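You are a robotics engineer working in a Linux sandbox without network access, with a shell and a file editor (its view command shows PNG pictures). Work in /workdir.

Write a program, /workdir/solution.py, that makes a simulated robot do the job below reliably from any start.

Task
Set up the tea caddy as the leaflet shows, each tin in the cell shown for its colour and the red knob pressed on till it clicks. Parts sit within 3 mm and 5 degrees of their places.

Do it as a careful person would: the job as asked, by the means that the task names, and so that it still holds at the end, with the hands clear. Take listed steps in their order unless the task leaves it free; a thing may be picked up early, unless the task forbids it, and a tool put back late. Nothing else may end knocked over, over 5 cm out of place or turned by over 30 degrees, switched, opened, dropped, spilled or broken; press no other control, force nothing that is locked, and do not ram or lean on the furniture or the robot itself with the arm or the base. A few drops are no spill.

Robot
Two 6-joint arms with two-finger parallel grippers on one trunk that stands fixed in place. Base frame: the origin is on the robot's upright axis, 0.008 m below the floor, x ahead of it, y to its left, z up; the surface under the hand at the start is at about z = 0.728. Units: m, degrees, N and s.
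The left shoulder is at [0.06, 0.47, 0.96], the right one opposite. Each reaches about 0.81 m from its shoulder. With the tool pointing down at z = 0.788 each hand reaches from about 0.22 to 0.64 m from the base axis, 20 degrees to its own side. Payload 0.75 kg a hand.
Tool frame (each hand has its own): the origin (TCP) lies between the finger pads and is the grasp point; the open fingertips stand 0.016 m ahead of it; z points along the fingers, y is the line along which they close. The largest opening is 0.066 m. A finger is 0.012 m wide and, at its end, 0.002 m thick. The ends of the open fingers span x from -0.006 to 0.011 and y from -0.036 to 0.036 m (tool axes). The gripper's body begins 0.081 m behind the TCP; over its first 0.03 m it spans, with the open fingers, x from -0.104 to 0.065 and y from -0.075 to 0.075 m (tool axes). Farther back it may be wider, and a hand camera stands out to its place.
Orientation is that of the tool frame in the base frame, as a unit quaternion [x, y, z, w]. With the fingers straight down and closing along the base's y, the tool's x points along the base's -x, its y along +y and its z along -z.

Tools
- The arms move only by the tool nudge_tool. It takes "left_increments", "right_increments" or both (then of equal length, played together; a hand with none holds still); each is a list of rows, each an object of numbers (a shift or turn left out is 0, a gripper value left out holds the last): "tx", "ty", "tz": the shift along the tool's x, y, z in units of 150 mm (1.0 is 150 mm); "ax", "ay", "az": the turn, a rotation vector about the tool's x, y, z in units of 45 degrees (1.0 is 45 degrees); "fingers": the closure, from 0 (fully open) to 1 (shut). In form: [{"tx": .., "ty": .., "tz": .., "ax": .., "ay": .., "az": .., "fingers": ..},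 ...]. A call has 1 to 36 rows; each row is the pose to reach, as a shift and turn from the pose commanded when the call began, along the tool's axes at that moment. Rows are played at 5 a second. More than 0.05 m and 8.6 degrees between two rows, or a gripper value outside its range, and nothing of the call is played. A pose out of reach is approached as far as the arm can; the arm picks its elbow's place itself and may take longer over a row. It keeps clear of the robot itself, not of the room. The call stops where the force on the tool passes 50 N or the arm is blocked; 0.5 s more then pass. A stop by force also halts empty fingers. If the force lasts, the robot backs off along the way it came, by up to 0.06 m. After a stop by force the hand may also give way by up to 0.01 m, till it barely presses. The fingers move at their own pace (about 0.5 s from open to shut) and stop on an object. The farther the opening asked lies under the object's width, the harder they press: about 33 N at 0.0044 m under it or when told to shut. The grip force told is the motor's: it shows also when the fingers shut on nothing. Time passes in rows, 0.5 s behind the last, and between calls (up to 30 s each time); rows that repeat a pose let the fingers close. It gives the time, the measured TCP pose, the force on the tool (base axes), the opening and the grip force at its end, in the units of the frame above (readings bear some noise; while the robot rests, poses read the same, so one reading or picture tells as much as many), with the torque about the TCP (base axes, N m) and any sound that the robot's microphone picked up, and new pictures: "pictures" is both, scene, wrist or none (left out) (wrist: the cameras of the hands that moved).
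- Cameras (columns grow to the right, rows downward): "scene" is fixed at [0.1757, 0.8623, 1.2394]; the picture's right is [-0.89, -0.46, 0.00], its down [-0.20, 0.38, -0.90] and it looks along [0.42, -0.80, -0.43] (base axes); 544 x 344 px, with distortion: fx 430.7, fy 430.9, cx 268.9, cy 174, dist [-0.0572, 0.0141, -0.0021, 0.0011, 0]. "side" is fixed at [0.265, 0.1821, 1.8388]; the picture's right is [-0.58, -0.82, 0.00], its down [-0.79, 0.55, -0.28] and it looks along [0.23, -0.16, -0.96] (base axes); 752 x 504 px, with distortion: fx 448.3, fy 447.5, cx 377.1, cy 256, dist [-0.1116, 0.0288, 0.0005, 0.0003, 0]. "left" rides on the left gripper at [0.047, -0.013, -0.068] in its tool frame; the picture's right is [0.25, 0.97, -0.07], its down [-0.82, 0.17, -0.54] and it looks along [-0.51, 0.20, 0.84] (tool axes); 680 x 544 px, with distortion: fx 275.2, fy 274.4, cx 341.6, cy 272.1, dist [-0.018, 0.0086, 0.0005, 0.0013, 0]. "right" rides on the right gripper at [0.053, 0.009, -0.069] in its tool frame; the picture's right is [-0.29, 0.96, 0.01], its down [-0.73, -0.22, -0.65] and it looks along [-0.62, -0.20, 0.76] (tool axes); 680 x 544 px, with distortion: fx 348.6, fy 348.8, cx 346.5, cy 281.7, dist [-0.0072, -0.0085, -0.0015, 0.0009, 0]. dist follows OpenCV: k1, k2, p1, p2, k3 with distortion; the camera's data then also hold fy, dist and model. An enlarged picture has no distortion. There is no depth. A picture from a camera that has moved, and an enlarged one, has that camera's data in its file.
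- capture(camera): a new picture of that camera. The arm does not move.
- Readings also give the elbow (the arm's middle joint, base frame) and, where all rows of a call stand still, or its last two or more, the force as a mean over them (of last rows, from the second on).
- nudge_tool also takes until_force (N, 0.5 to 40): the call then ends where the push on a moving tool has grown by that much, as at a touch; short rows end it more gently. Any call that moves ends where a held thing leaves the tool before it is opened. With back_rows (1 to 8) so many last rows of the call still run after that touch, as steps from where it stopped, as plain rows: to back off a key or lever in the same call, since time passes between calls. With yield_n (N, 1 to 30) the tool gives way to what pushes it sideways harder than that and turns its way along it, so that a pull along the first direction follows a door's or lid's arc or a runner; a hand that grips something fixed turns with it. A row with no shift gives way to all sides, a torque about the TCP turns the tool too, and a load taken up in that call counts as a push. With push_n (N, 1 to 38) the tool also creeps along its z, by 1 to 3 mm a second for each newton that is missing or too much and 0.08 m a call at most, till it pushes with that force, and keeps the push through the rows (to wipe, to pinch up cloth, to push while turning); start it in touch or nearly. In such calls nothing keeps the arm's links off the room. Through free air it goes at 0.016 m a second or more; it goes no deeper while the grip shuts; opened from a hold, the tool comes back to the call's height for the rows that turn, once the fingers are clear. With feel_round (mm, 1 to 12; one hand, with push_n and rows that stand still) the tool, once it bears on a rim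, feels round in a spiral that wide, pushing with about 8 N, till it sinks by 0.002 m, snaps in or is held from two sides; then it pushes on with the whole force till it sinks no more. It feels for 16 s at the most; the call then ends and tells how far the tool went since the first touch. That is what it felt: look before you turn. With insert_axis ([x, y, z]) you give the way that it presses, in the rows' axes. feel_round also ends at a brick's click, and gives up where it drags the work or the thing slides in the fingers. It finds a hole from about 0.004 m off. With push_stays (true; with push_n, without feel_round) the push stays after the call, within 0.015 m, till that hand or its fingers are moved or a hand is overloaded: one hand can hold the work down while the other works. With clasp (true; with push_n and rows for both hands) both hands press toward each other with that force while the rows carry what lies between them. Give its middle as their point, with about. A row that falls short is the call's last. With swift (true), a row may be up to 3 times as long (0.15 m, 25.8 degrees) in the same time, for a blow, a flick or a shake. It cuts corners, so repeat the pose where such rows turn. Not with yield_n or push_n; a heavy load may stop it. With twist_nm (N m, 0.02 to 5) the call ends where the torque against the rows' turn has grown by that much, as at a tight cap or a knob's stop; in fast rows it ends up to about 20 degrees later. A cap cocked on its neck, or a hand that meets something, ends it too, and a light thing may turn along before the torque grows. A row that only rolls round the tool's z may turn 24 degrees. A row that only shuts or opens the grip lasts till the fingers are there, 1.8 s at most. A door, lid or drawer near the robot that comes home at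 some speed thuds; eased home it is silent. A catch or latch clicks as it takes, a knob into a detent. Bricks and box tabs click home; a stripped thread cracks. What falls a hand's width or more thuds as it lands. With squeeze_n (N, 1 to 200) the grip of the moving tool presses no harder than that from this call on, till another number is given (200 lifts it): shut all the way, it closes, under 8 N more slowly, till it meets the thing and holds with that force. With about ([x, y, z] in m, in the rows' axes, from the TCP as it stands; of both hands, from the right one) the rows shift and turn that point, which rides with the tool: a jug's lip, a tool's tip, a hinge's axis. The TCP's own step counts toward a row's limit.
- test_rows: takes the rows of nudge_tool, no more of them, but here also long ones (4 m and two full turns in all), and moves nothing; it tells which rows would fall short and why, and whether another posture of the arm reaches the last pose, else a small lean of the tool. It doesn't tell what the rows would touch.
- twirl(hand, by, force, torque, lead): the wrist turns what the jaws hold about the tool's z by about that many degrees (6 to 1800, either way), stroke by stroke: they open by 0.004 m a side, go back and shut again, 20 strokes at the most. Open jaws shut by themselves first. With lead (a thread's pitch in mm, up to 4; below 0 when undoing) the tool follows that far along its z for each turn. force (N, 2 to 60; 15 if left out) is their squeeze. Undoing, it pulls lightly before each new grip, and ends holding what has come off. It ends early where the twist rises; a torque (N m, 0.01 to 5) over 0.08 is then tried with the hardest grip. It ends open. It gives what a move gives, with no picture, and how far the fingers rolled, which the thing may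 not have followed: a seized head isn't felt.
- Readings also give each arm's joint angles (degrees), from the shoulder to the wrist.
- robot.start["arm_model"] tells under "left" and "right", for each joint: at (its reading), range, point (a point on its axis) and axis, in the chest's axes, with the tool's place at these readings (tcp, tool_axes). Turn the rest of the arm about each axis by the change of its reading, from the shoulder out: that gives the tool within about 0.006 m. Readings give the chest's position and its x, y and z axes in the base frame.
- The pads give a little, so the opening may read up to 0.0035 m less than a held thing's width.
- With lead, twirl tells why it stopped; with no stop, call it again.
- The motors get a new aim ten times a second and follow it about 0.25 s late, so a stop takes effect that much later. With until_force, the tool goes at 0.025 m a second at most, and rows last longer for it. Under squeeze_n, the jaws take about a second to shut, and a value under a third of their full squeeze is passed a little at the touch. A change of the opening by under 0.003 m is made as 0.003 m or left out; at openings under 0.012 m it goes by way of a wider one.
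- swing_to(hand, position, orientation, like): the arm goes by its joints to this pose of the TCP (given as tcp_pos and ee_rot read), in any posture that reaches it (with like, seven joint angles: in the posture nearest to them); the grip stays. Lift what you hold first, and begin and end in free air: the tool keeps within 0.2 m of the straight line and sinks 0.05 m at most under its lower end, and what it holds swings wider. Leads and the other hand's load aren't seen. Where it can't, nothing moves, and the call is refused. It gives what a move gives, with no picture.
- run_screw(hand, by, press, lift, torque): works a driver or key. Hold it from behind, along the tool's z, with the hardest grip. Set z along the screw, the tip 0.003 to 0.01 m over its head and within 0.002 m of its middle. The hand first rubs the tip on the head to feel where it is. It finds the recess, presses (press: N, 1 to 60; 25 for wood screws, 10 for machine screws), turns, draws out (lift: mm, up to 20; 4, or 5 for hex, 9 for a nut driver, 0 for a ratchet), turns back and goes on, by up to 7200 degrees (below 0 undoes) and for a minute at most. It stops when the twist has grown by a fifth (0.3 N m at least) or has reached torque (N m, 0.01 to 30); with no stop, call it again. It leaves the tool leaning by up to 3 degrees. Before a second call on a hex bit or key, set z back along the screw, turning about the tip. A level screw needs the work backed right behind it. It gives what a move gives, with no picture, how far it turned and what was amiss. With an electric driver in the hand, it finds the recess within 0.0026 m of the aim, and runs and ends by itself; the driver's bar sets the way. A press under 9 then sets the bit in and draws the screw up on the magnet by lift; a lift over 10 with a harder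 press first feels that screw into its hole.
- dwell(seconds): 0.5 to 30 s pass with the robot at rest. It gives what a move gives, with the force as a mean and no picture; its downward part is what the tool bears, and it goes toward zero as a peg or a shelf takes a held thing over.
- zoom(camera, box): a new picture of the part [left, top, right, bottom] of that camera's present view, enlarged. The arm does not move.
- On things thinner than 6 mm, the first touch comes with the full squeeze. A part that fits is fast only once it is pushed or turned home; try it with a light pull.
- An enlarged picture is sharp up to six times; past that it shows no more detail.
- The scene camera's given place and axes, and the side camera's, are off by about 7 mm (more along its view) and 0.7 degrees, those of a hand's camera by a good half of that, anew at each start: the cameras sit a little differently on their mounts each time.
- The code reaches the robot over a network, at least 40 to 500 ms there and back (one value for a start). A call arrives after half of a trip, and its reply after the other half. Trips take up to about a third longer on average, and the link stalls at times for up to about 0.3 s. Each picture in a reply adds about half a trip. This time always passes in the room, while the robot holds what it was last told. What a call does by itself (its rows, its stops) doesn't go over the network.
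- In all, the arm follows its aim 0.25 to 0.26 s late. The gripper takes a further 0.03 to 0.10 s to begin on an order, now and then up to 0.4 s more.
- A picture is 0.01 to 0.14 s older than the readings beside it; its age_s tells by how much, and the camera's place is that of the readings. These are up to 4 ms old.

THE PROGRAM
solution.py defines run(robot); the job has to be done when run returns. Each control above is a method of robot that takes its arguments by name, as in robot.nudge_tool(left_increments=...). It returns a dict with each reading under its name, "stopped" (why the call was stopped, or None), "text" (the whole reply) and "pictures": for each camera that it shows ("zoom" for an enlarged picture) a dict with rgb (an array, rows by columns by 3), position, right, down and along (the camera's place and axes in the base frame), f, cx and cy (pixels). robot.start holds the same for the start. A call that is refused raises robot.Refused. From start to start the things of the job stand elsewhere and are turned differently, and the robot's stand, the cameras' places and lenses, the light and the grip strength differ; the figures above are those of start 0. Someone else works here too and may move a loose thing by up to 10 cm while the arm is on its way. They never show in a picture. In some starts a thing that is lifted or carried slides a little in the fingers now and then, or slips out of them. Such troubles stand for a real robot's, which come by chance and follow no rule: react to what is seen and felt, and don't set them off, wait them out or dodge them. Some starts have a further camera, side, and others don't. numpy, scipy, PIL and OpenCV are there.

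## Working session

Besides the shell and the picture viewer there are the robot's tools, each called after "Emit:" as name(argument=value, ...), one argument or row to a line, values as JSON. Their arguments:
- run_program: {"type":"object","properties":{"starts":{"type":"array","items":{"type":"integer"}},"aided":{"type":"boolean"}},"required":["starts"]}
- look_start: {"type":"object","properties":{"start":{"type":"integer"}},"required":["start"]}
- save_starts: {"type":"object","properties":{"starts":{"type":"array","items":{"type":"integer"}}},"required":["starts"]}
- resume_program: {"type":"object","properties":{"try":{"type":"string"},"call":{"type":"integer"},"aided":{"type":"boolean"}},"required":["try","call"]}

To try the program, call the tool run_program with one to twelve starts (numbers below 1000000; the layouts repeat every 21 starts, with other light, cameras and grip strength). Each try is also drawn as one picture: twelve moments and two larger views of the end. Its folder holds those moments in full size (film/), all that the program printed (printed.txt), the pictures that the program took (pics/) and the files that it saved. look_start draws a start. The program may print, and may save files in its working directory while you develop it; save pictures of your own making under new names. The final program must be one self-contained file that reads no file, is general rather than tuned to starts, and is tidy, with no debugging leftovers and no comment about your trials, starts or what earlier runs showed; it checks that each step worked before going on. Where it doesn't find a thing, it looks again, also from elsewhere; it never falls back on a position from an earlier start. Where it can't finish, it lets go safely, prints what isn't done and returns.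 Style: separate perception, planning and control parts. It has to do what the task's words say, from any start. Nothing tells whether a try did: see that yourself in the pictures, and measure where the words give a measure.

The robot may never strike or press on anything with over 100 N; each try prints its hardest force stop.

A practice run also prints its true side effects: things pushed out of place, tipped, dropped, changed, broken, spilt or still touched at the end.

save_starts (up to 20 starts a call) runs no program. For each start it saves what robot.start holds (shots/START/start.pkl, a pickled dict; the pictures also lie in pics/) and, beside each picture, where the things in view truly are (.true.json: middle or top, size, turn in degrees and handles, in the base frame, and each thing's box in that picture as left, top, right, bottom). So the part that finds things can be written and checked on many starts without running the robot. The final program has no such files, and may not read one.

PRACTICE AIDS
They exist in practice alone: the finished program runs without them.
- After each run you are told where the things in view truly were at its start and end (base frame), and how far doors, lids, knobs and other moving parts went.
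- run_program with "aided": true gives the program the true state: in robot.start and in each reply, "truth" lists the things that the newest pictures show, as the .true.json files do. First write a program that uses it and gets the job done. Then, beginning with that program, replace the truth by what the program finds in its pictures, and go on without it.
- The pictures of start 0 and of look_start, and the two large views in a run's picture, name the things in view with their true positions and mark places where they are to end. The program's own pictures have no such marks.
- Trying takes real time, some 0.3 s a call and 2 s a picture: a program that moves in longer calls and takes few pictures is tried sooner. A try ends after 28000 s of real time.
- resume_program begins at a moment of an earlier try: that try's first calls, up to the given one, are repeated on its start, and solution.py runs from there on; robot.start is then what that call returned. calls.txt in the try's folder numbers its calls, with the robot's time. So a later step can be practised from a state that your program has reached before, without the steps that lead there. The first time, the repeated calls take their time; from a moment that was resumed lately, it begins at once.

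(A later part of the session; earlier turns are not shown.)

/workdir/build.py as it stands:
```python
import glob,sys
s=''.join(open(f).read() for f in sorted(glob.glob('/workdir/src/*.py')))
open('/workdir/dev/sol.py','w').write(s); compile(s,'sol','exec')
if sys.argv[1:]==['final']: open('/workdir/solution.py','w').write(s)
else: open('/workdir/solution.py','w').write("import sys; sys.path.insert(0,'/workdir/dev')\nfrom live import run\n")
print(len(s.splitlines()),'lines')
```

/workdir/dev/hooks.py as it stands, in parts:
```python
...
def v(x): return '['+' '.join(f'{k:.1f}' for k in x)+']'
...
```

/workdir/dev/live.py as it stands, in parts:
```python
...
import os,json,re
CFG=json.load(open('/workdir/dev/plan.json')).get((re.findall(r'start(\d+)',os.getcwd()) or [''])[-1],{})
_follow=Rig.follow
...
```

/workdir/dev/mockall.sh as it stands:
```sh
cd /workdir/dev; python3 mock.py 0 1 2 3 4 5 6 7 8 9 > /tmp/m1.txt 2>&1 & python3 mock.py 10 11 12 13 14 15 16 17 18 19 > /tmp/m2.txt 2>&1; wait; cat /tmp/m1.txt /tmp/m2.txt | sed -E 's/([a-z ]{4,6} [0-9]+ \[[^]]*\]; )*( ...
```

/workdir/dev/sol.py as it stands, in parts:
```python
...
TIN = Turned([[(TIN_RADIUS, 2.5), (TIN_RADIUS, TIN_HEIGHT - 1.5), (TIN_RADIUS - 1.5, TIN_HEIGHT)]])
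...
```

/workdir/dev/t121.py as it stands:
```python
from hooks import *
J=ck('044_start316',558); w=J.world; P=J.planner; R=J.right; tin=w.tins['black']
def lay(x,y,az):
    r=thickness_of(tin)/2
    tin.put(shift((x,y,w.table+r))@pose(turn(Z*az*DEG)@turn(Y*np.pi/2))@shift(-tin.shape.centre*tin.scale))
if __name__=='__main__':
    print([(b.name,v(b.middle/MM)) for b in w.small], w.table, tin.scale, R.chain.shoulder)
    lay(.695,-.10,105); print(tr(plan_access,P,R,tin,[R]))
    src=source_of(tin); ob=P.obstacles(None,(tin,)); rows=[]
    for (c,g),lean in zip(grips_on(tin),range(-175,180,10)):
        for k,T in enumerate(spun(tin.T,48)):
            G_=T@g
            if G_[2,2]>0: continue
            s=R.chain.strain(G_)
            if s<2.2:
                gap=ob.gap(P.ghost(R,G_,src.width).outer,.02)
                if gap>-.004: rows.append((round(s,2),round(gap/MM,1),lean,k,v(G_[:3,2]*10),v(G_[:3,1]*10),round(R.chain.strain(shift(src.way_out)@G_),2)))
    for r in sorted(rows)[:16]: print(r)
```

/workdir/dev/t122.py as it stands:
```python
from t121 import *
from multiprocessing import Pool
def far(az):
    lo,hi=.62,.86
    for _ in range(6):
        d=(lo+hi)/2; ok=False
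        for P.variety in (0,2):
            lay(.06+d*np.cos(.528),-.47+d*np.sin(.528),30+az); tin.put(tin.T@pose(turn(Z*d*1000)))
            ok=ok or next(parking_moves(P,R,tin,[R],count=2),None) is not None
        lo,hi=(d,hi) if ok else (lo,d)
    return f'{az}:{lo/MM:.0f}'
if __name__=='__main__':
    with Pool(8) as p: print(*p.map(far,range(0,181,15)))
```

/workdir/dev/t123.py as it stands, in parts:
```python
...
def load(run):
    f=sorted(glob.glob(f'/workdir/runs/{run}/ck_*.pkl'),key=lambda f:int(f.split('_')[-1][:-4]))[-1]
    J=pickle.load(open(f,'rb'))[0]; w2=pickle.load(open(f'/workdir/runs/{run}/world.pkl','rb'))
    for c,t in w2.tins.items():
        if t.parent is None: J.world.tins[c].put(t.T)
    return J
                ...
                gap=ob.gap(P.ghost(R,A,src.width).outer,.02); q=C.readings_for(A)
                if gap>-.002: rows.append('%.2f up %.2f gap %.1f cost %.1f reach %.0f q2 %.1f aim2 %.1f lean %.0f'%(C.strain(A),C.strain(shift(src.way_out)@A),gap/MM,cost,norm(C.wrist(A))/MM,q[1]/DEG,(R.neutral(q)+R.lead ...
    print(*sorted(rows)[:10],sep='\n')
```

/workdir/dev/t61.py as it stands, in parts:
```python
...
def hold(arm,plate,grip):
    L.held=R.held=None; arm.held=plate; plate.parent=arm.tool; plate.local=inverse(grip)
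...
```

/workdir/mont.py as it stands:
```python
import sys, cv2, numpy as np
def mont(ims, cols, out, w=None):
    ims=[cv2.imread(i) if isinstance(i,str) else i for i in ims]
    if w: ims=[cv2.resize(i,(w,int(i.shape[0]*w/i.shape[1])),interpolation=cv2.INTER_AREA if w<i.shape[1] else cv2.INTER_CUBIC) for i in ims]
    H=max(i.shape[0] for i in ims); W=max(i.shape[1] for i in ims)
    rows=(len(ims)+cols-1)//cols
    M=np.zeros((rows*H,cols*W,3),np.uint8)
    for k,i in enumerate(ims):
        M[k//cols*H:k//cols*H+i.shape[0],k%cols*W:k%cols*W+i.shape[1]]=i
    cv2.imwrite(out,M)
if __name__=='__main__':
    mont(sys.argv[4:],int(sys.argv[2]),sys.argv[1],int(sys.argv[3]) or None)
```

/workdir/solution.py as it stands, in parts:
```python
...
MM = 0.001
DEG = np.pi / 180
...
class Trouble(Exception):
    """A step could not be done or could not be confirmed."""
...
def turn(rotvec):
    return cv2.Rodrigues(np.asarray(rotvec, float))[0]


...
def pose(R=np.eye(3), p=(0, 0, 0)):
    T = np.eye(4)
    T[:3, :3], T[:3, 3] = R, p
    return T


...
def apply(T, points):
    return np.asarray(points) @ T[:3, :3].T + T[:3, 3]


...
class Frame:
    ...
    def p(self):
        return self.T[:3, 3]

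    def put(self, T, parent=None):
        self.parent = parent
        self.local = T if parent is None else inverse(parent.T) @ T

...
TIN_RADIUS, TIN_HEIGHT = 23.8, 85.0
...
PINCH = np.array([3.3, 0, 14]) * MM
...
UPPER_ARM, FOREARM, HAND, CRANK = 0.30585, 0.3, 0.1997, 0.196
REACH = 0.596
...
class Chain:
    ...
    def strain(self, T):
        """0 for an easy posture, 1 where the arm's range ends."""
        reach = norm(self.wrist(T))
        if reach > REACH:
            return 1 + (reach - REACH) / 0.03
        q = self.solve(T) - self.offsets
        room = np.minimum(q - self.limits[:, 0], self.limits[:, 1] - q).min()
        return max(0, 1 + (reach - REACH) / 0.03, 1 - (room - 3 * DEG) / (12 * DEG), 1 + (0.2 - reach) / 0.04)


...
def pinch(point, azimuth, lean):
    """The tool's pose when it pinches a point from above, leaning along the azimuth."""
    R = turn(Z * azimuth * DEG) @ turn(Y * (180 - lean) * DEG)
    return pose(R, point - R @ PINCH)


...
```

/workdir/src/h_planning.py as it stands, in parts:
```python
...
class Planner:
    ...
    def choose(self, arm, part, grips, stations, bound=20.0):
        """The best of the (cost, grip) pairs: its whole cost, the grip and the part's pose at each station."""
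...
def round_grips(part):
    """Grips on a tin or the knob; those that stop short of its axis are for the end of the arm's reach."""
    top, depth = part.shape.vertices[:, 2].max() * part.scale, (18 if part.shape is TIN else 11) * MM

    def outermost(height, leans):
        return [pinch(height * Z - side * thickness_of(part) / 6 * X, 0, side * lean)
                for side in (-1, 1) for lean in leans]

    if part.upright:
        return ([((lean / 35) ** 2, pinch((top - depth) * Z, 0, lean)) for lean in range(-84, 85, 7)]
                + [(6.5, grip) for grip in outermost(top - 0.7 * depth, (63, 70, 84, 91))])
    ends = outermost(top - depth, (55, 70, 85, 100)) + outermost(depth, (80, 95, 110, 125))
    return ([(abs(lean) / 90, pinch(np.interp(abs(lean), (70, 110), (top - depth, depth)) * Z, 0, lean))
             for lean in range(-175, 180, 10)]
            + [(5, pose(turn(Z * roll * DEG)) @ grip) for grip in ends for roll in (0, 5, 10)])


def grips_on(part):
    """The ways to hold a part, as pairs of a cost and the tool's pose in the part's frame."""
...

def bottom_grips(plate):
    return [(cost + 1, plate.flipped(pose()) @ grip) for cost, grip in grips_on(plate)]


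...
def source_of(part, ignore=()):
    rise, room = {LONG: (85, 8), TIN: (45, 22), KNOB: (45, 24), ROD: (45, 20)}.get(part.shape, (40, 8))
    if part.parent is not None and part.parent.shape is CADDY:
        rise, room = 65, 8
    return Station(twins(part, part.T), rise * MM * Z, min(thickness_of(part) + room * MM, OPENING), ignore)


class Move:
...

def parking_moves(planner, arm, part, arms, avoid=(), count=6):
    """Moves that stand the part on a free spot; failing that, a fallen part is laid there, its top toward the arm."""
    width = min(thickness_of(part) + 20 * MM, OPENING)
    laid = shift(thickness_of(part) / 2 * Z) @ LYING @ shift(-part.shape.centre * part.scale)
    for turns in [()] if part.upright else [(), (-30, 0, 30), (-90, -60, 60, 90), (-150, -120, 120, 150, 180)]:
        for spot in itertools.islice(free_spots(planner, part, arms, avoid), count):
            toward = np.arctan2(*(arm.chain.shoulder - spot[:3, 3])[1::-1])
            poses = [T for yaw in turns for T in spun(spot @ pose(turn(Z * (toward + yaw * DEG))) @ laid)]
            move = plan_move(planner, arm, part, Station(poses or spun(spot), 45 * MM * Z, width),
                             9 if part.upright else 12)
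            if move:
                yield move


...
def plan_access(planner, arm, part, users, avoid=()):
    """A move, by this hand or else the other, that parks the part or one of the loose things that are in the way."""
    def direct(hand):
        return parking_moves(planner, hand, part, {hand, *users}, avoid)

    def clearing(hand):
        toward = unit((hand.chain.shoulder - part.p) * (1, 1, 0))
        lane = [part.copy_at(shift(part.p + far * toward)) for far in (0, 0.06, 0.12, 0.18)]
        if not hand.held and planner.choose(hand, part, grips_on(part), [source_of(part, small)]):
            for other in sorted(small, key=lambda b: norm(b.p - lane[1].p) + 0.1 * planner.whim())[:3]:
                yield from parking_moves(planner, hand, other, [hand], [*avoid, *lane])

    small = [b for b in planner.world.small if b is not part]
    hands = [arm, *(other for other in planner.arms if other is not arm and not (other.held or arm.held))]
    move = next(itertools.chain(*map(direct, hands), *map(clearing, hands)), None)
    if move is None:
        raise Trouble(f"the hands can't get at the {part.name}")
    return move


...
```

```bash
cd /workdir && PYTHONPATH=. python3 - <<'E'
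from dev.ed import *
sub('d_kinematics','''        if reach > REACH:
            return 1 + (reach - REACH) / 0.03
''','''        if reach > UPPER_ARM + FOREARM:
            return 1 + (reach - REACH) / 0.03
''')
E
python3 build.py; cp bak/solution_066.py solution.py; grep -n "strain(" src/*.py | cut -c1-170; cd dev; echo new; python3 t122.py; cat > t124.py <<'E'
import t122
from t122 import *
_g=sol.round_grips
sol.round_grips=lambda p:[x for x in _g(p) if x[0]<5]
if __name__=='__main__':
    with Pool(2) as p: print(*p.map(far,range(0,181,15)))
E
echo old; python3 t124.py; python3 - <<'E'
from t121 import *
# farthest fingertip reach against height above the table
for h in (25,35,45,55,75):
    best=max((d,l) for l in range(40,100,3) for d in np.arange(.68,.82,.002) if R.chain.strain(pinch(np.array([.06+d*.864,-.47+d*.504,w.table+h*MM]),30,l))<=1.06)
    b2=max((d,l) for l in range(40,62,3) for d in np.arange(.68,.82,.002) if R.chain.strain(pinch(np.array([.06+d*.864,-.47+d*.504,w.table+h*MM]),30,l))<=1.06)
    print(h,'%.3f %d'%best,'| %.3f %d'%b2)
E
```

```text
3183 lines
src/d_kinematics.py:77:    def strain(self, T):
src/h_planning.py:77:            strain = arm.chain.strain(T @ grip)
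src/h_planning.py:79:                strain = max(strain, arm.chain.strain(shift(station.way_out) @ T @ grip))
src/h_planning.py:175:            if (gap < 45 * MM and gain > 0 and arm.chain.strain(goal) < 1
src/h_planning.py:208:                if chain.strain(T) < 0.7:
src/h_planning.py:435:        if giver.chain.strain(T @ inverse(plate.local)) < 0.8:
src/h_planning.py:468:        if (arm.chain.strain(goal) < 1
src/h_planning.py:555:        easy = move and arm.chain.strain(shift(move.source.way_out) @ move.poses[0] @ move.grip) < 0.8
src/i_control.py:59:        if self.chain.strain(poses[-1]) > 1.25:
src/j_skills.py:46:            while distance > 3 * MM and arm.chain.strain(shift(distance * direction) @ arm.tool.T) > 1.2:
new
0:759 15:762 30:762 45:762 60:755 75:751 90:744 105:751 120:755 135:762 150:759 165:759 180:759
old
0:759 15:762 30:759 45:751 60:729 75:725 90:714 105:725 120:729 135:751 150:755 165:759 180:759
25 0.730 49 | 0.730 49
35 0.738 52 | 0.738 52
45 0.742 52 | 0.742 52
55 0.746 52 | 0.746 52
75 0.758 55 | 0.758 55
```

```bash
cd /workdir && grep -a -B3 -A34 "LY 727" runs/068_start11/log.txt | cut -c1-150; grep -a "found\|PARK\|STAND_IN\|TESTTOP" runs/068_start11/log.txt | awk '$1>100 && $1<320' | cut -c1-100
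```

```text
186 336s   found orange tin [530.3 -251.5 719.9] [-0.0 0.0 0.0]
186 336s STAND_IN purple tin
186 336s PARK
186 336s LY 727 112° off8
188 349s    . travel r 44 [664.6 -110.0 806.3] over [-1.0 -3.4 -11.7] w 65.5 F [1.1 0.0 1.5]
190 349s   fit trial | purple tin 252 0.79 [3.0 0.5 -0.6 -1.1 -3.5 0.0] | hand  [0.2 -0.0 0.3 -0.1 0.3 -0.1]
191 352s    . settle r 3 [665.9 -108.3 804.4] over [-1.5 2.7 -5.8] w 65.5 F [-4.4 -4.1 1.2]
191 352s   settle 1 [-0.4 -0.5 -1.9] [0.1 0.1 0.3]
192 354s    . settle r 9 [666.4 -109.4 761.6] over [-1.8 4.0 -6.8] w 65.5 F [-4.6 -4.0 2.7]
192 354s   settle 1 [0.1 -1.6 0.3] [0.3 -0.1 0.2]
193 354s   fit trial | purple tin 133 0.84 [0.0 -0.3 -0.6 -0.3 0.3 -0.0] | hand  [0.4 0.2 -0.2 -0.1 -0.2 -0.2]
193 354s   settle 0 [-0.5 -0.6 0.0] [0.1 -0.6 -0.3]
193 354s TAKE right purple tin
194 356s    . grip r 2 [666.4 -107.5 761.9] over [-2.2 2.5 -7.0] w 47.9 F [-3.9 -3.4 1.8]
195 358s    . move_by r 7 [666.6 -107.7 801.1] over [-1.0 4.2 13.8] w 47.9 F [5.4 3.1 -3.2]
196 366s    . travel r 36 [576.2 -506.1 835.3] over [3.6 -3.7 -1.1] w 47.9 F [-1.7 0.5 0.4]
197 366s   fit trial | purple tin 44 0.83 [-2.0 -0.6 1.0 -0.4 1.8 0.1] | hand  [0.0 0.0 0.0 0.0 0.0 0.0]
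198 369s    . settle r 6 [578.8 -506.6 803.3] over [2.7 -3.5 -0.0] w 47.9 F [-1.5 1.0 0.9]
199 370s    . settle r 2 [582.0 -508.1 810.4] over [4.2 -3.5 11.2] w 47.9 F [-0.3 0.8 -3.4]
200 371s    . settle r 2 [579.1 -507.1 804.3] over [-2.6 -1.5 -4.3] w 47.9 F [0.6 0.1 -0.6]
200 371s   settle 3 [-0.5 0.3 -2.3] [0.1 -0.3 0.3]
201 372s    . feed r 2 [579.6 -507.1 799.2] over [2.3 -3.2 -0.0] w 47.9 F [-1.8 1.3 0.9]
202 373s    . feed r 3 [583.0 -508.2 796.9] over [-0.9 -1.9 -4.8] w 47.9 F [-2.5 -0.3 3.4]
203 374s    . feed r 2 [582.9 -508.0 796.4] over [-2.8 0.1 -6.0] w 47.9 F [-0.8 0.8 4.0]
204 376s    . feed r 2 [582.7 -509.2 796.2] over [-5.6 2.0 -7.2] w 47.9 F [1.5 -0.6 3.7]
205 377s    . feed r 2 [582.5 -509.4 796.1] over [-2.7 0.5 -6.4] w 47.9 F [0.1 0.5 5.9]
206 378s    . feed r 2 [582.1 -508.6 796.0] over [-5.3 2.0 -7.3] w 47.9 F [3.2 -0.8 3.1]
207 379s    . feed r 2 [582.0 -508.4 796.2] over [-5.1 0.5 -11.5] w 47.9 F [1.6 -0.5 6.0]
207 379s   feed 7 [2.4 -1.0 5.8]
208 380s    . ease r 3 [582.0 -508.6 795.8] over [1.6 -0.3 4.1] w 47.9 F [-0.3 -0.1 0.3]
208 380s LET_GO right
209 382s    . grip r 2 [582.0 -508.6 795.8] over [1.6 -0.3 4.1] w 66.0 F [0.0 -0.7 -2.3]
211 384s    . move_by r 7 [582.0 -509.2 841.2] over [0.1 1.1 5.5] w 66.0 F [1.8 -0.4 -3.8]
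212 384s   fit trial | purple tin 54 0.81 [0.1 -0.7 1.6 0.0 0.1 -0.0] | hand  [-1.5 0.1 0.6 0.0 -0.2 0.0]
213 392s    . travel r 32 [603.1 -502.1 853.2] over [-3.0 3.5 -8.5] w 66.0 F [0.0 0.2 1.3]
214 392s   fit trial | purple tin 58 0.76 [-0.3 1.0 0.8 -0.1 -0.1 -0.0] | hand  [0.2 -0.1 0.8 -0.1 0.1 0.0]
214 392s   settle 0 [0.9 -2.5 -0.3] [-0.1 0.1 0.1]
215 395s    . settle r 9 [601.8 -499.9 809.0] over [-3.2 3.3 -9.1] w 66.0 F [1.5 0.4 1.1]
110 193s STAND_IN purple tin
120 211s TESTTOPPLE ['purple', -42, 22]
132 236s   found purple tin [740.7 -148.5 744.7] [-105.5 36.4 105.2]
132 236s STAND_IN purple tin
132 236s PARK
157 274s PARK
165 289s TESTTOPPLE ['yellow', 42, 8]
177 312s   found yellow tin [742.9 -162.7 744.8] [56.3 76.9 -56.0]
177 312s STAND_IN purple tin
177 312s PARK
186 336s   found orange tin [530.3 -251.5 719.9] [-0.0 0.0 0.0]
186 336s STAND_IN purple tin
186 336s PARK
318 515s STAND_IN yellow tin
```

```bash
cd /workdir && PYTHONPATH=. python3 - <<'E'
from dev.ed import *
sub('h_planning','for grip in ends for roll in (0, 5, 10)])','for grip in ends for roll in (0, 5, 10) if part.shape is TIN])')
import json
json.dump({"1":{"steps":[7,8,10],"topple":[["black",-55,0]]},"16":{"steps":[7],"topple":[["orange",55,0]]},"18":{"steps":[13],"topple":[["yellow",-55,12]]},"19":{"steps":[7],"topple":[["orange",-55,18]]}},open('dev/plan.json','w'))
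E
cp dev/plan.json dev/plan069.json; python3 build.py; bash dev/mockall.sh 2>&1 | cut -c1-110 | tail -24; python3 build.py; sed -n 318,342p src/h_planning.py
```

```text
3183 lines
## 0 l 47 lean 21 r 21 lean 0 DONE 381 sim 840s calls 381 cpu 18s
## 1 l 38 lean 14 r 17 lean 0 DONE 417 sim 934s calls 417 cpu 19s
## 2 l 46 lean 21 r 22 lean 0 DONE 391 sim 861s calls 391 cpu 19s
## 3 l 24 lean 14 r 19 lean 0 DONE 398 sim 843s calls 398 cpu 21s
## 4 l 25 lean 0 r 23 lean 0 DONE 406 sim 864s calls 406 cpu 17s
## 5 l 52 lean 28 r 26 lean 0 DONE 405 sim 859s calls 405 cpu 18s
## 6 l 42 lean 21 r 25 lean 0 DONE 415 sim 893s calls 415 cpu 21s
## 7 l 26 lean 21 r 25 lean 10 DONE 395 sim 866s calls 395 cpu 21s
## 8 l 45 lean 28 r 22 lean 0 DONE 417 sim 883s calls 417 cpu 18s
## 9 l 18 lean 7 r 26 lean 0 DONE 391 sim 843s calls 391 cpu 18s
## 10 l 34 lean 21 r 25 lean 0 DONE 390 sim 817s calls 390 cpu 18s
## 11 l 34 lean 14 r 30 lean 0 DONE 411 sim 867s calls 411 cpu 17s
## 12 l 45 lean 21 r 18 lean 0 DONE 394 sim 833s calls 394 cpu 18s
## 13 l 41 lean 28 r 23 lean 0 DONE 408 sim 874s calls 408 cpu 19s
## 14 l 22 lean 7 r 26 lean 0 DONE 392 sim 831s calls 392 cpu 19s
## 15 l 41 lean 21 r 23 lean 0 DONE 387 sim 839s calls 387 cpu 20s
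## 16 l 34 lean 21 r 20 lean 0 DONE 398 sim 845s calls 398 cpu 20s
## 17 9  caddy unseen. take<pick<slide<bring_caddy<prep| GAVE UP sim 23s calls 12 cpu 3s
## 18 l 35 lean 21 r 24 lean 0 DONE 402 sim 853s calls 402 cpu 19s
## 19 l 24 lean 7 r 26 lean 0 DONE 394 sim 828s calls 394 cpu 20s
3183 lines
def round_grips(part):
    """Grips on a tin or the knob; those that stop short of its axis are for the end of the arm's reach."""
    top, depth = part.shape.vertices[:, 2].max() * part.scale, (18 if part.shape is TIN else 11) * MM

    def outermost(height, leans):
        return [pinch(height * Z - side * thickness_of(part) / 6 * X, 0, side * lean)
                for side in (-1, 1) for lean in leans]

    if part.upright:
        return ([((lean / 35) ** 2, pinch((top - depth) * Z, 0, lean)) for lean in range(-84, 85, 7)]
                + [(6.5, grip) for grip in outermost(top - 0.7 * depth, (63, 70, 84, 91))])
    ends = outermost(top - depth, (55, 70, 85, 100)) + outermost(depth, (80, 95, 110, 125))
    return ([(abs(lean) / 90, pinch(np.interp(abs(lean), (70, 110), (top - depth, depth)) * Z, 0, lean))
             for lean in range(-175, 180, 10)]
            + [(5, pose(turn(Z * roll * DEG)) @ grip) for grip in ends for roll in (0, 5, 10) if part.shape is TIN])


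def grips_on(part):
    """The ways to hold a part, as pairs of a cost and the tool's pose in the part's frame."""
    if part.shape in (TIN, KNOB):
        return round_grips(part)
    top = part.shape.vertices[:, 2].max() * part.scale
    places = {SHORT: [(19, 14, 0.5), (30, 14, 0.75), (40, 14, 1), (44, 11, 1.3)], CARD: [(0, 14, 0), (25, 14, 0.6)],
              LONG: [(19, 14, 0.5), (30, 14, 0.75), (19, 9, 1.2), (85, 14, 6)]}[part.shape]
    # The camera is best over a plate's longer part, but on the long divider that puts the motor close to a post.
```

Emit:
run_program(
  starts=[1,16,18,19],
  aided=true,
)

```text
start 1: the program ran to its end; ended at 388 s after 263 calls; force stops 0; side effects: none; picture: runs/069_start1/film.png
truly, at the start (base frame, m): tea caddy middle [0.593, 0.037, 0.805], turned -91.0 degrees; short divider middle [0.523, 0.42, 0.754], turned -117.0 degrees; short divider middle [0.561, 0.4, 0.754], turned -117.0 degrees; short divider middle [0.599, 0.381, 0.754], turned -117.0 degrees; long divider middle [0.637, 0.362, 0.754], turned -117.0 degrees; tea menu card middle [0.674, 0.342, 0.791], turned -117.0 degrees; assam tea tin middle [0.357, -0.154, 0.767], turned -141.0 degrees; green tea tin middle [0.743, -0.331, 0.767], turned -86.0 degrees; chamomile tea tin middle [0.618, -0.352, 0.767], turned -73.0 degrees; mint tea tin middle [0.415, -0.393, 0.767], turned -149.0 degrees; rooibos tea tin middle [0.672, -0.25, 0.767], turned -117.0 degrees; berry tea tin middle [0.578, -0.204, 0.767], turned -79.0 degrees; jasmine tea tin middle [0.587, -0.277, 0.767], turned -167.0 degrees; chai tea tin middle [0.717, -0.165, 0.767], turned -96.0 degrees; caddy handle middle [0.435, 0.049, 0.747], turned 11.0 degrees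; handle knob middle [0.492, -0.157, 0.733], turned -127.0 degrees
truly, at the end (base frame, m): tea caddy middle [0.287, 0.017, 0.805], turned -90.0 degrees; short divider middle [0.523, 0.42, 0.754], turned -117.0 degrees; short divider middle [0.561, 0.4, 0.754], turned -117.0 degrees; short divider middle [0.599, 0.381, 0.754], turned -117.0 degrees; long divider middle [0.637, 0.362, 0.754], turned -117.0 degrees; tea menu card middle [0.674, 0.342, 0.791], turned -117.0 degrees; assam tea tin middle [0.395, -0.223, 0.767], turned -156.0 degrees; green tea tin middle [0.743, -0.331, 0.767], turned -86.0 degrees; chamomile tea tin middle [0.618, -0.352, 0.767], turned -73.0 degrees; mint tea tin middle [0.415, -0.393, 0.767], turned -149.0 degrees; rooibos tea tin middle [0.316, 0.12, 0.775], turned -72.0 degrees; berry tea tin middle [0.316, 0.052, 0.775], turned -78.0 degrees; jasmine tea tin middle [0.587, -0.277, 0.767], turned -167.0 degrees; chai tea tin middle [0.315, -0.085, 0.775], turned -172.0 degrees; caddy handle middle [0.435, 0.049, 0.747], turned 11.0 degrees; handle knob middle [0.492, -0.157, 0.733], turned -127.0 degrees
233 a pose was out of reach. play<follow<move_by<withdraw<fet| DONE 259 JUDGE n=4 worst black tin 1.6 tinbelief 1.3

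start 16: the program ran to its end; ended at 355 s after 181 calls; force stops 0; side effects: none; picture: runs/069_start16/film.png
truly, at the start (base frame, m): tea caddy middle [0.585, -0.062, 0.791], turned -90.0 degrees; short divider middle [0.463, 0.266, 0.745], turned -64.0 degrees; short divider middle [0.497, 0.283, 0.745], turned -64.0 degrees; short divider middle [0.531, 0.299, 0.745], turned -64.0 degrees; long divider middle [0.565, 0.316, 0.745], turned -64.0 degrees; tea menu card middle [0.599, 0.332, 0.779], turned -64.0 degrees; assam tea tin middle [0.646, -0.398, 0.757], turned -117.0 degrees; green tea tin middle [0.582, -0.486, 0.757], turned -105.0 degrees; chamomile tea tin middle [0.587, -0.285, 0.757], turned -49.0 degrees; mint tea tin middle [0.49, -0.381, 0.757], turned -105.0 degrees; rooibos tea tin middle [0.709, -0.152, 0.757], turned -83.0 degrees; berry tea tin middle [0.412, -0.367, 0.757], turned -34.0 degrees; jasmine tea tin middle [0.33, -0.331, 0.757], turned -134.0 degrees; chai tea tin middle [0.387, -0.436, 0.757], turned -53.0 degrees; caddy handle middle [0.439, -0.052, 0.739], turned 1.0 degrees; handle knob middle [0.445, -0.286, 0.727], turned -79.0 degrees
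truly, at the end (base frame, m): tea caddy middle [0.296, 0.022, 0.791], turned -90.0 degrees; short divider middle [0.463, 0.266, 0.745], turned -64.0 degrees; short divider middle [0.497, 0.283, 0.745], turned -64.0 degrees; short divider middle [0.531, 0.299, 0.745], turned -64.0 degrees; long divider middle [0.565, 0.316, 0.745], turned -64.0 degrees; tea menu card middle [0.599, 0.332, 0.779], turned -64.0 degrees; assam tea tin middle [0.646, -0.398, 0.757], turned -117.0 degrees; green tea tin middle [0.582, -0.486, 0.757], turned -105.0 degrees; chamomile tea tin middle [0.587, -0.285, 0.757], turned -49.0 degrees; mint tea tin middle [0.49, -0.381, 0.757], turned -105.0 degrees; rooibos tea tin middle [0.841, -0.127, 0.739], turned -168.0 degrees; berry tea tin middle [0.412, -0.367, 0.757], turned -34.0 degrees; jasmine tea tin middle [0.33, -0.331, 0.757], turned -134.0 degrees; chai tea tin middle [0.387, -0.436, 0.757], turned -53.0 degrees; caddy handle middle [0.439, -0.052, 0.739], turned 1.0 degrees; handle knob middle [0.445, -0.286, 0.727], turned -79.0 degrees
98 TEST oran. move_by<withdraw<fetch<lower_tin| 105  hands can't get at the orange tin. plan_access<plan_small<lower_tin| 112  hands can't get at the orange tin. plan_access<plan_small<lower_tin| 121  hands can't get at the orange tin. plan_access<plan_small<lower_tin| 130  hands can't get at the orange tin. plan_access<plan_small<lower_tin| 139  hands can't get at the orange tin. plan_access<plan_small<lower_tin| 148  hands can't get at the orange tin. plan_access<plan_small<lower_tin| 157  hands can't get at the orange tin. plan_access<plan_small<lower_tin| 166  hands can't get at the orange tin. plan_access<plan_small<lower_tin| 175  hands can't get at the orange tin. plan_access<plan_small<lower_tin|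 GAVE UP JUDGE n=1 worst caddy 0.0

start 18: the program ran to its end; ended at 407 s after 232 calls; force stops 0; side effects: none; picture: runs/069_start18/film.png
truly, at the start (base frame, m): tea caddy middle [0.575, 0.031, 0.793], turned -91.0 degrees; short divider middle [0.505, 0.352, 0.744], turned -85.0 degrees; short divider middle [0.544, 0.356, 0.744], turned -85.0 degrees; short divider middle [0.584, 0.359, 0.744], turned -85.0 degrees; long divider middle [0.624, 0.357, 0.744], turned -86.0 degrees; tea menu card middle [0.664, 0.365, 0.78], turned -85.0 degrees; assam tea tin middle [0.682, -0.363, 0.757], turned -132.0 degrees; green tea tin middle [0.437, -0.389, 0.757], turned -142.0 degrees; chamomile tea tin middle [0.709, -0.188, 0.757], turned -34.0 degrees; mint tea tin middle [0.634, -0.217, 0.757], turned -97.0 degrees; rooibos tea tin middle [0.51, -0.365, 0.757], turned -86.0 degrees; berry tea tin middle [0.496, -0.253, 0.757], turned -66.0 degrees; jasmine tea tin middle [0.335, -0.244, 0.757], turned -120.0 degrees; chai tea tin middle [0.611, -0.333, 0.757], turned -72.0 degrees; caddy handle middle [0.424, 0.015, 0.738], turned -173.0 degrees; handle knob middle [0.306, -0.024, 0.725], turned -73.0 degrees
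truly, at the end (base frame, m): tea caddy middle [0.284, 0.019, 0.793], turned -90.0 degrees; short divider middle [0.505, 0.352, 0.744], turned -85.0 degrees; short divider middle [0.544, 0.356, 0.744], turned -85.0 degrees; short divider middle [0.584, 0.359, 0.744], turned -85.0 degrees; long divider middle [0.624, 0.357, 0.744], turned -86.0 degrees; tea menu card middle [0.664, 0.365, 0.78], turned -85.0 degrees; assam tea tin middle [0.682, -0.363, 0.757], turned -132.0 degrees; green tea tin middle [0.437, -0.389, 0.757], turned -142.0 degrees; chamomile tea tin middle [0.785, -0.265, 0.738], turned 10.0 degrees; mint tea tin middle [0.634, -0.217, 0.757], turned -97.0 degrees; rooibos tea tin middle [0.51, -0.365, 0.757], turned -86.0 degrees; berry tea tin middle [0.496, -0.253, 0.757], turned -66.0 degrees; jasmine tea tin middle [0.335, -0.244, 0.757], turned -120.0 degrees; chai tea tin middle [0.611, -0.333, 0.757], turned -72.0 degrees; caddy handle middle [0.424, 0.015, 0.738], turned -173.0 degrees; handle knob middle [0.493, -0.5, 0.725], turned -133.0 degrees
94 DROP play<follow<carry<bring_caddy<pr| 148 a pose was out of reach. play<follow<move_by<withdraw<fet| 152 DROP play<follow<travel<hover<fetch<l| LY 701 92° off7| 174  yellow tin unseen. take<pick<fetch<park<plan_small<| 182  hands can't get at the yellow tin. plan_access<plan_small<lower_tin| 189  hands can't get at the yellow tin. plan_access<plan_small<lower_tin| 198  hands can't get at the yellow tin. plan_access<plan_small<lower_tin| 208  hands can't get at the yellow tin. plan_access<plan_small<lower_tin| 217  hands can't get at the yellow tin. plan_access<plan_small<lower_tin| 226  hands can't get at the yellow tin. plan_access<plan_small<lower_tin| GAVE UP JUDGE n=1 worst caddy 0.0

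start 19: the program ran to its end; ended at 376 s after 215 calls; force stops 0; side effects: none; picture: runs/069_start19/film.png
truly, at the start (base frame, m): tea caddy middle [0.572, -0.029, 0.796], turned -95.0 degrees; short divider middle [0.417, 0.301, 0.75], turned -114.0 degrees; short divider middle [0.455, 0.298, 0.75], turned -114.0 degrees; short divider middle [0.49, 0.282, 0.75], turned -114.0 degrees; long divider middle [0.524, 0.267, 0.75], turned -114.0 degrees; tea menu card middle [0.558, 0.252, 0.783], turned -114.0 degrees; assam tea tin middle [0.744, -0.302, 0.762], turned -92.0 degrees; green tea tin middle [0.571, -0.458, 0.762], turned -139.0 degrees; chamomile tea tin middle [0.643, -0.437, 0.762], turned -32.0 degrees; mint tea tin middle [0.398, -0.338, 0.762], turned -95.0 degrees; rooibos tea tin middle [0.687, -0.161, 0.762], turned -73.0 degrees; berry tea tin middle [0.62, -0.247, 0.762], turned -38.0 degrees; jasmine tea tin middle [0.296, -0.3, 0.762], turned -113.0 degrees; chai tea tin middle [0.532, -0.336, 0.762], turned -114.0 degrees; caddy handle middle [0.415, -0.02, 0.744], turned -172.0 degrees; handle knob middle [0.466, -0.291, 0.732], turned -81.0 degrees
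truly, at the end (base frame, m): tea caddy middle [0.282, 0.022, 0.796], turned -89.0 degrees; short divider middle [0.417, 0.301, 0.75], turned -114.0 degrees; short divider middle [0.455, 0.298, 0.75], turned -114.0 degrees; short divider middle [0.49, 0.282, 0.75], turned -114.0 degrees; long divider middle [0.524, 0.267, 0.75], turned -114.0 degrees; tea menu card middle [0.558, 0.252, 0.783], turned -114.0 degrees; assam tea tin middle [0.744, -0.302, 0.762], turned -92.0 degrees; green tea tin middle [0.571, -0.458, 0.762], turned -139.0 degrees; chamomile tea tin middle [0.643, -0.437, 0.762], turned -32.0 degrees; mint tea tin middle [0.401, -0.334, 0.762], turned -94.0 degrees; rooibos tea tin middle [0.304, 0.114, 0.769], turned 89.0 degrees; berry tea tin middle [0.62, -0.247, 0.762], turned -38.0 degrees; jasmine tea tin middle [0.296, -0.3, 0.762], turned -113.0 degrees; chai tea tin middle [0.532, -0.336, 0.762], turned -114.0 degrees; caddy handle middle [0.415, -0.02, 0.744], turned -172.0 degrees; handle knob middle [0.466, -0.291, 0.732], turned -81.0 degrees
95 TEST oran. move_by<withdraw<fetch<lower_tin| 102  hands can't get at the orange tin. plan_access<plan_small<lower_tin| 109  hands can't get at the orange tin. plan_access<plan_small<lower_tin| 118  hands can't get at the orange tin. plan_access<plan_small<lower_tin| 127  hands can't get at the orange tin. plan_access<plan_small<lower_tin| LY 738 101° off7| 149  orange tin has swivelled in the fingers. track_held<park<plan_small<lower| 152 DROP play<follow<travel<hover<fetch<l| LY 172 0° off0| DONE 211 JUDGE n=2 worst orange tin 0.5 tinbelief 0.5
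```

```bash
cd /workdir && cp bak/solution_066.py solution.py
```

```text
(no output)
```

```bash
cd /workdir; grep -a -A16 "LY 701" runs/069_start18/log.txt | cut -c1-140; grep -a "found yellow" runs/069_start18/log.txt; echo; grep -a -A24 "LY 738" runs/069_start19/log.txt | cut -c1-140;  grep -a "found orange" runs/069_start19/log.txt; ls runs/069_start18 | grep "fit_01[67]"
```

```text
159 272s LY 701 92° off7
161 283s    . travel r 40 [717.4 -260.2 804.1] over [1.3 -1.2 -5.8] w 66.0 F [-6.9 -2.6 1.4]
163 283s   fit trial | yellow tin 195 0.60 [-4.3 1.4 -2.3 1.1 1.9 -0.0] | hand  [-0.2 -0.2 0.5 -0.0 -0.2 -0.1]
163 283s   fit trial | yellow tin 200 0.56 [-8.2 3.0 -2.7 2.3 4.7 0.0] | hand  [-0.0 -0.0 0.1 -0.0 -0.1 -0.0]
164 285s    . settle r 3 [714.4 -259.3 803.0] over [1.4 -1.0 9.8] w 66.0 F [7.8 3.7 -1.2]
165 286s    . settle r 2 [714.0 -259.1 804.8] over [2.0 -0.7 11.1] w 66.0 F [7.9 2.6 -1.8]
166 287s    . settle r 2 [713.8 -258.9 805.2] over [2.6 -0.6 12.3] w 66.0 F [2.2 1.2 -1.8]
167 288s    . settle r 2 [714.9 -257.2 809.1] over [1.9 -2.1 9.6] w 66.0 F [7.6 2.7 -2.1]
167 288s   settle 4 [0.1 0.5 1.2] [-0.1 0.3 -0.1]
168 290s    . settle r 9 [716.2 -258.0 767.9] over [0.6 -2.1 -7.8] w 66.0 F [-4.7 -2.1 1.6]
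169 292s    . settle r 2 [716.0 -258.1 764.1] over [-1.7 3.2 -6.8] w 66.0 F [-6.6 -3.0 1.6]
169 292s   settle 2 [1.2 -0.4 1.1] [-0.2 -0.0 0.2]
170 292s   fit trial | yellow tin 107 0.51 [0.1 0.2 -0.3 -0.2 -0.0 0.0] | hand  [-0.2 -0.1 -0.0 0.0 -0.0 0.1]
170 292s   fit trial | yellow tin 109 0.52 [0.4 0.1 -0.4 -0.5 -0.3 -0.0] | hand  [-0.0 -0.0 -0.0 0.0 0.0 0.0]
171 293s    . settle r 2 [715.5 -257.5 763.6] over [-1.9 2.9 -6.7] w 66.0 F [-4.6 -1.3 0.4]
171 293s   settle 1 [0.5 -0.2 0.6] [-0.0 -0.0 0.1]
171 293s TAKE right yellow tin
42 63s   found yellow tin [715.7 -187.6 713.7] [0.0 -0.0 0.0]
159 272s   found yellow tin [724.0 -235.7 738.3] [59.4 75.4 -59.1]
182 306s   found yellow tin [785.4 -224.5 738.0] [61.6 74.0 -61.4]

136 260s LY 738 101° off7
137 268s    . travel r 33 [696.4 -136.3 802.9] over [1.0 -5.0 -11.1] w 66.0 F [-2.7 -0.7 0.9]
139 268s   fit trial | orange tin 229 0.74 [0.3 1.3 -0.5 0.9 -1.5 -0.0] | hand  [0.1 -0.2 0.0 0.0 0.1 0.1]
140 271s    . settle r 2 [701.3 -137.1 806.3] over [-1.6 3.7 -6.7] w 66.0 F [-4.7 -2.4 1.5]
140 271s   settle 1 [1.8 -0.9 2.1] [-0.1 -0.1 0.0]
141 273s    . settle r 9 [700.3 -137.8 759.3] over [-2.1 4.2 -5.9] w 66.0 F [-5.8 -4.1 1.1]
141 273s   settle 1 [0.9 -1.6 0.0] [-0.0 -0.3 -0.2]
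142 273s   fit trial | orange tin 119 0.78 [0.1 -0.3 -0.3 -0.2 0.2 0.0] | hand  [0.2 0.2 0.0 -0.0 -0.1 -0.1]
143 274s    . settle r 2 [700.7 -135.3 760.7] over [0.9 -4.6 -7.7] w 66.0 F [-2.5 -1.6 0.8]
144 276s    . settle r 2 [699.3 -135.4 758.9] over [2.9 -4.6 6.0] w 65.7 F [7.3 4.4 -1.5]
145 277s    . settle r 2 [699.2 -136.4 758.8] over [3.1 -4.4 6.4] w 65.7 F [5.7 3.0 -1.1]
145 277s   settle 3 [-0.4 0.4 -0.6] [-0.0 0.3 0.2]
145 277s TAKE right orange tin
146 278s    . grip r 2 [700.2 -138.0 759.3] over [2.1 -2.9 5.8] w 42.2 F [7.1 3.9 0.3]
147 280s    . move_by r 7 [698.3 -139.2 795.5] over [3.5 -2.3 15.6] w 41.9 F [7.5 4.6 -3.4]
148 286s    . travel r 26 [424.3 -461.3 814.4] over [-5.4 -2.3 -8.4] w 41.3 F [-0.5 1.7 10.9]
149 286s   fit trial | orange tin 41 0.31 [-2.1 0.2 4.0 0.3 6.3 0.1] | hand  [0.0 0.0 0.0 0.0 0.0 0.0]
149 286s   fit trial | orange tin 67 0.45 [-23.1 3.1 10.7 2.6 24.1 -0.4] | hand  [0.0 0.0 0.0 0.0 0.0 0.0]
149 286s PRINT 149 Trouble: the orange tin has swivelled in the fingers. track_held<park<plan_small<lower
149 286s RECOVER orange tin
149 286s STAND_IN orange tin
150 290s !! ['stopped in row 13 (right hand): the held thing left the tool; the commanded pose is now the measured one'] [0.3352, 0.3371, 1.
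152 292s PRINT 152 Trouble: DROP play<follow<travel<hover<fetch<l
152 292s RECOVER orange tin
152 292s REVIEW orange tin
42 66s   found orange tin [684.2 -170.3 722.8] [-0.0 -0.0 0.0]
102 192s   found orange tin [747.5 -173.8 745.4] [-95.9 47.4 95.7]
159 301s   found orange tin [191.2 -483.7 746.3] [5.6 90.2 -5.5]
fit_0163.jpg
fit_0170.jpg
```

```bash
cd /workdir && cp bak/24/h_planning.py src/h_planning.py && PYTHONPATH=. python3 - <<'E'
from dev.ed import *
sub('h_planning','''def bottom_grips(plate):
''','''def end_grips(tin, short):
    """Grips near either end of a lying tin; they stop so far (m) short of its axis, which gains reach but not hold."""
    top = TIN_HEIGHT * MM * tin.scale
    return [(abs(lean - 90) / 90, pose(turn(Z * roll * DEG)) @ pinch(height * Z - side * short * X, 0, side * lean))
            for height, leans in ((top - 18 * MM, (55, 70, 85, 100)), (18 * MM, (80, 95, 110, 125)))
            for lean, side, roll in itertools.product(leans, (-1, 1), (0, 5, 10))]


def bottom_grips(plate):
''')
sub('h_planning','def parking_moves(planner, arm, part, arms, avoid=(), count=6):','def parking_moves(planner, arm, part, arms, avoid=(), count=6, grips=None):')
sub('h_planning','9 if part.upright else 12)','9 if part.upright else 12, grips)')
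sub('h_planning','''    def direct(hand):
        return parking_moves(planner, hand, part, {hand, *users}, avoid)

    def clearing(hand):''','''    def direct(hand, grips):
        return parking_moves(planner, hand, part, {hand, *users}, avoid, grips=grips)

    def clearing(hand, grips):''')
sub('h_planning','planner.choose(hand, part, grips_on(part), [source_of(part, small)])','planner.choose(hand, part, grips, [source_of(part, small)])')
sub('h_planning','''    move = next(itertools.chain(*map(direct, hands), *map(clearing, hands)), None)
    if move is None:
        raise Trouble(f"the hands can't get at the {part.name}")
    return move
''','''    choices = [grips_on(part)]
    if part.shape is TIN and not part.upright and not arm.held:
        choices += [end_grips(part, short * MM) for short in (0, 4, 8)]
    for grips, way, hand in itertools.product(choices, (direct, clearing), hands):
        move = next(way(hand, grips), None)
        if move:
            return move
    raise Trouble(f"the hands can't get at the {part.name}")
''')
E
python3 build.py; cp bak/solution_066.py solution.py; cd dev; cat > t125.py <<'E'
from t121 import *
from t123 import load
def show(n,P,R,tin):
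    for P.variety in (0,1,2,3):
        t=time.time()
        try: m=plan_access(P,R,tin,[R]); print(n,'var',P.variety,m.part.name,'cost %.1f'%m.cost,v(apply(m.grip,PINCH)/MM),'up' if m.poses[-1][2,2]>.9 else 'laid','%.1fs'%(time.time()-t)); break
        except Trouble: print(n,'var',P.variety,'none','%.1fs'%(time.time()-t))
for d,az in((0,105),(0,120),(.01,105),(-.034,120),(.1,105)):
    lay(.695+.864*d,-.10+.504*d,az); show(f'442 {d} {az}',P,R,tin)
for run,c,p,rv in(('069_start18','yellow',(724,-235.7,738.3),(59.4,75.4,-59.1)),('069_start19','orange',(747.5,-173.8,745.4),(-95.9,47.4,95.7))):
    J=load(run); t=J.world.tins[c]; t.put(pose(turn(np.array(rv)*DEG),np.array(p)*MM)); show(run,J.planner,J.right,t)
E
python3 t125.py; cd ..; python3 mont.py v/a.png 2 480 runs/069_start18/fit_0170.jpg runs/069_start19/fit_0149.jpg
```

```text
3184 lines
442 0 105 var 0 black tin cost 3.6 [4.0 0.0 18.0] laid 2.8s
442 0 120 var 0 black tin cost 3.5 [-7.9 -1.4 72.0] up 3.5s
442 0.01 105 var 0 black tin cost 3.2 [7.9 1.4 18.0] laid 3.7s
442 -0.034 120 var 0 black tin cost 9.4 [0.0 0.0 65.3] up 0.1s
442 0.1 105 var 0 none 4.1s
442 0.1 105 var 1 none 3.9s
442 0.1 105 var 2 none 4.0s
442 0.1 105 var 3 none 4.0s
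069_start18 var 0 yellow tin cost 7.4 [0.0 -0.0 18.0] laid 1.8s
069_start19 var 0 none 4.9s
069_start19 var 1 none 4.9s
069_start19 var 2 none 5.1s
069_start19 var 3 none 5.3s
```

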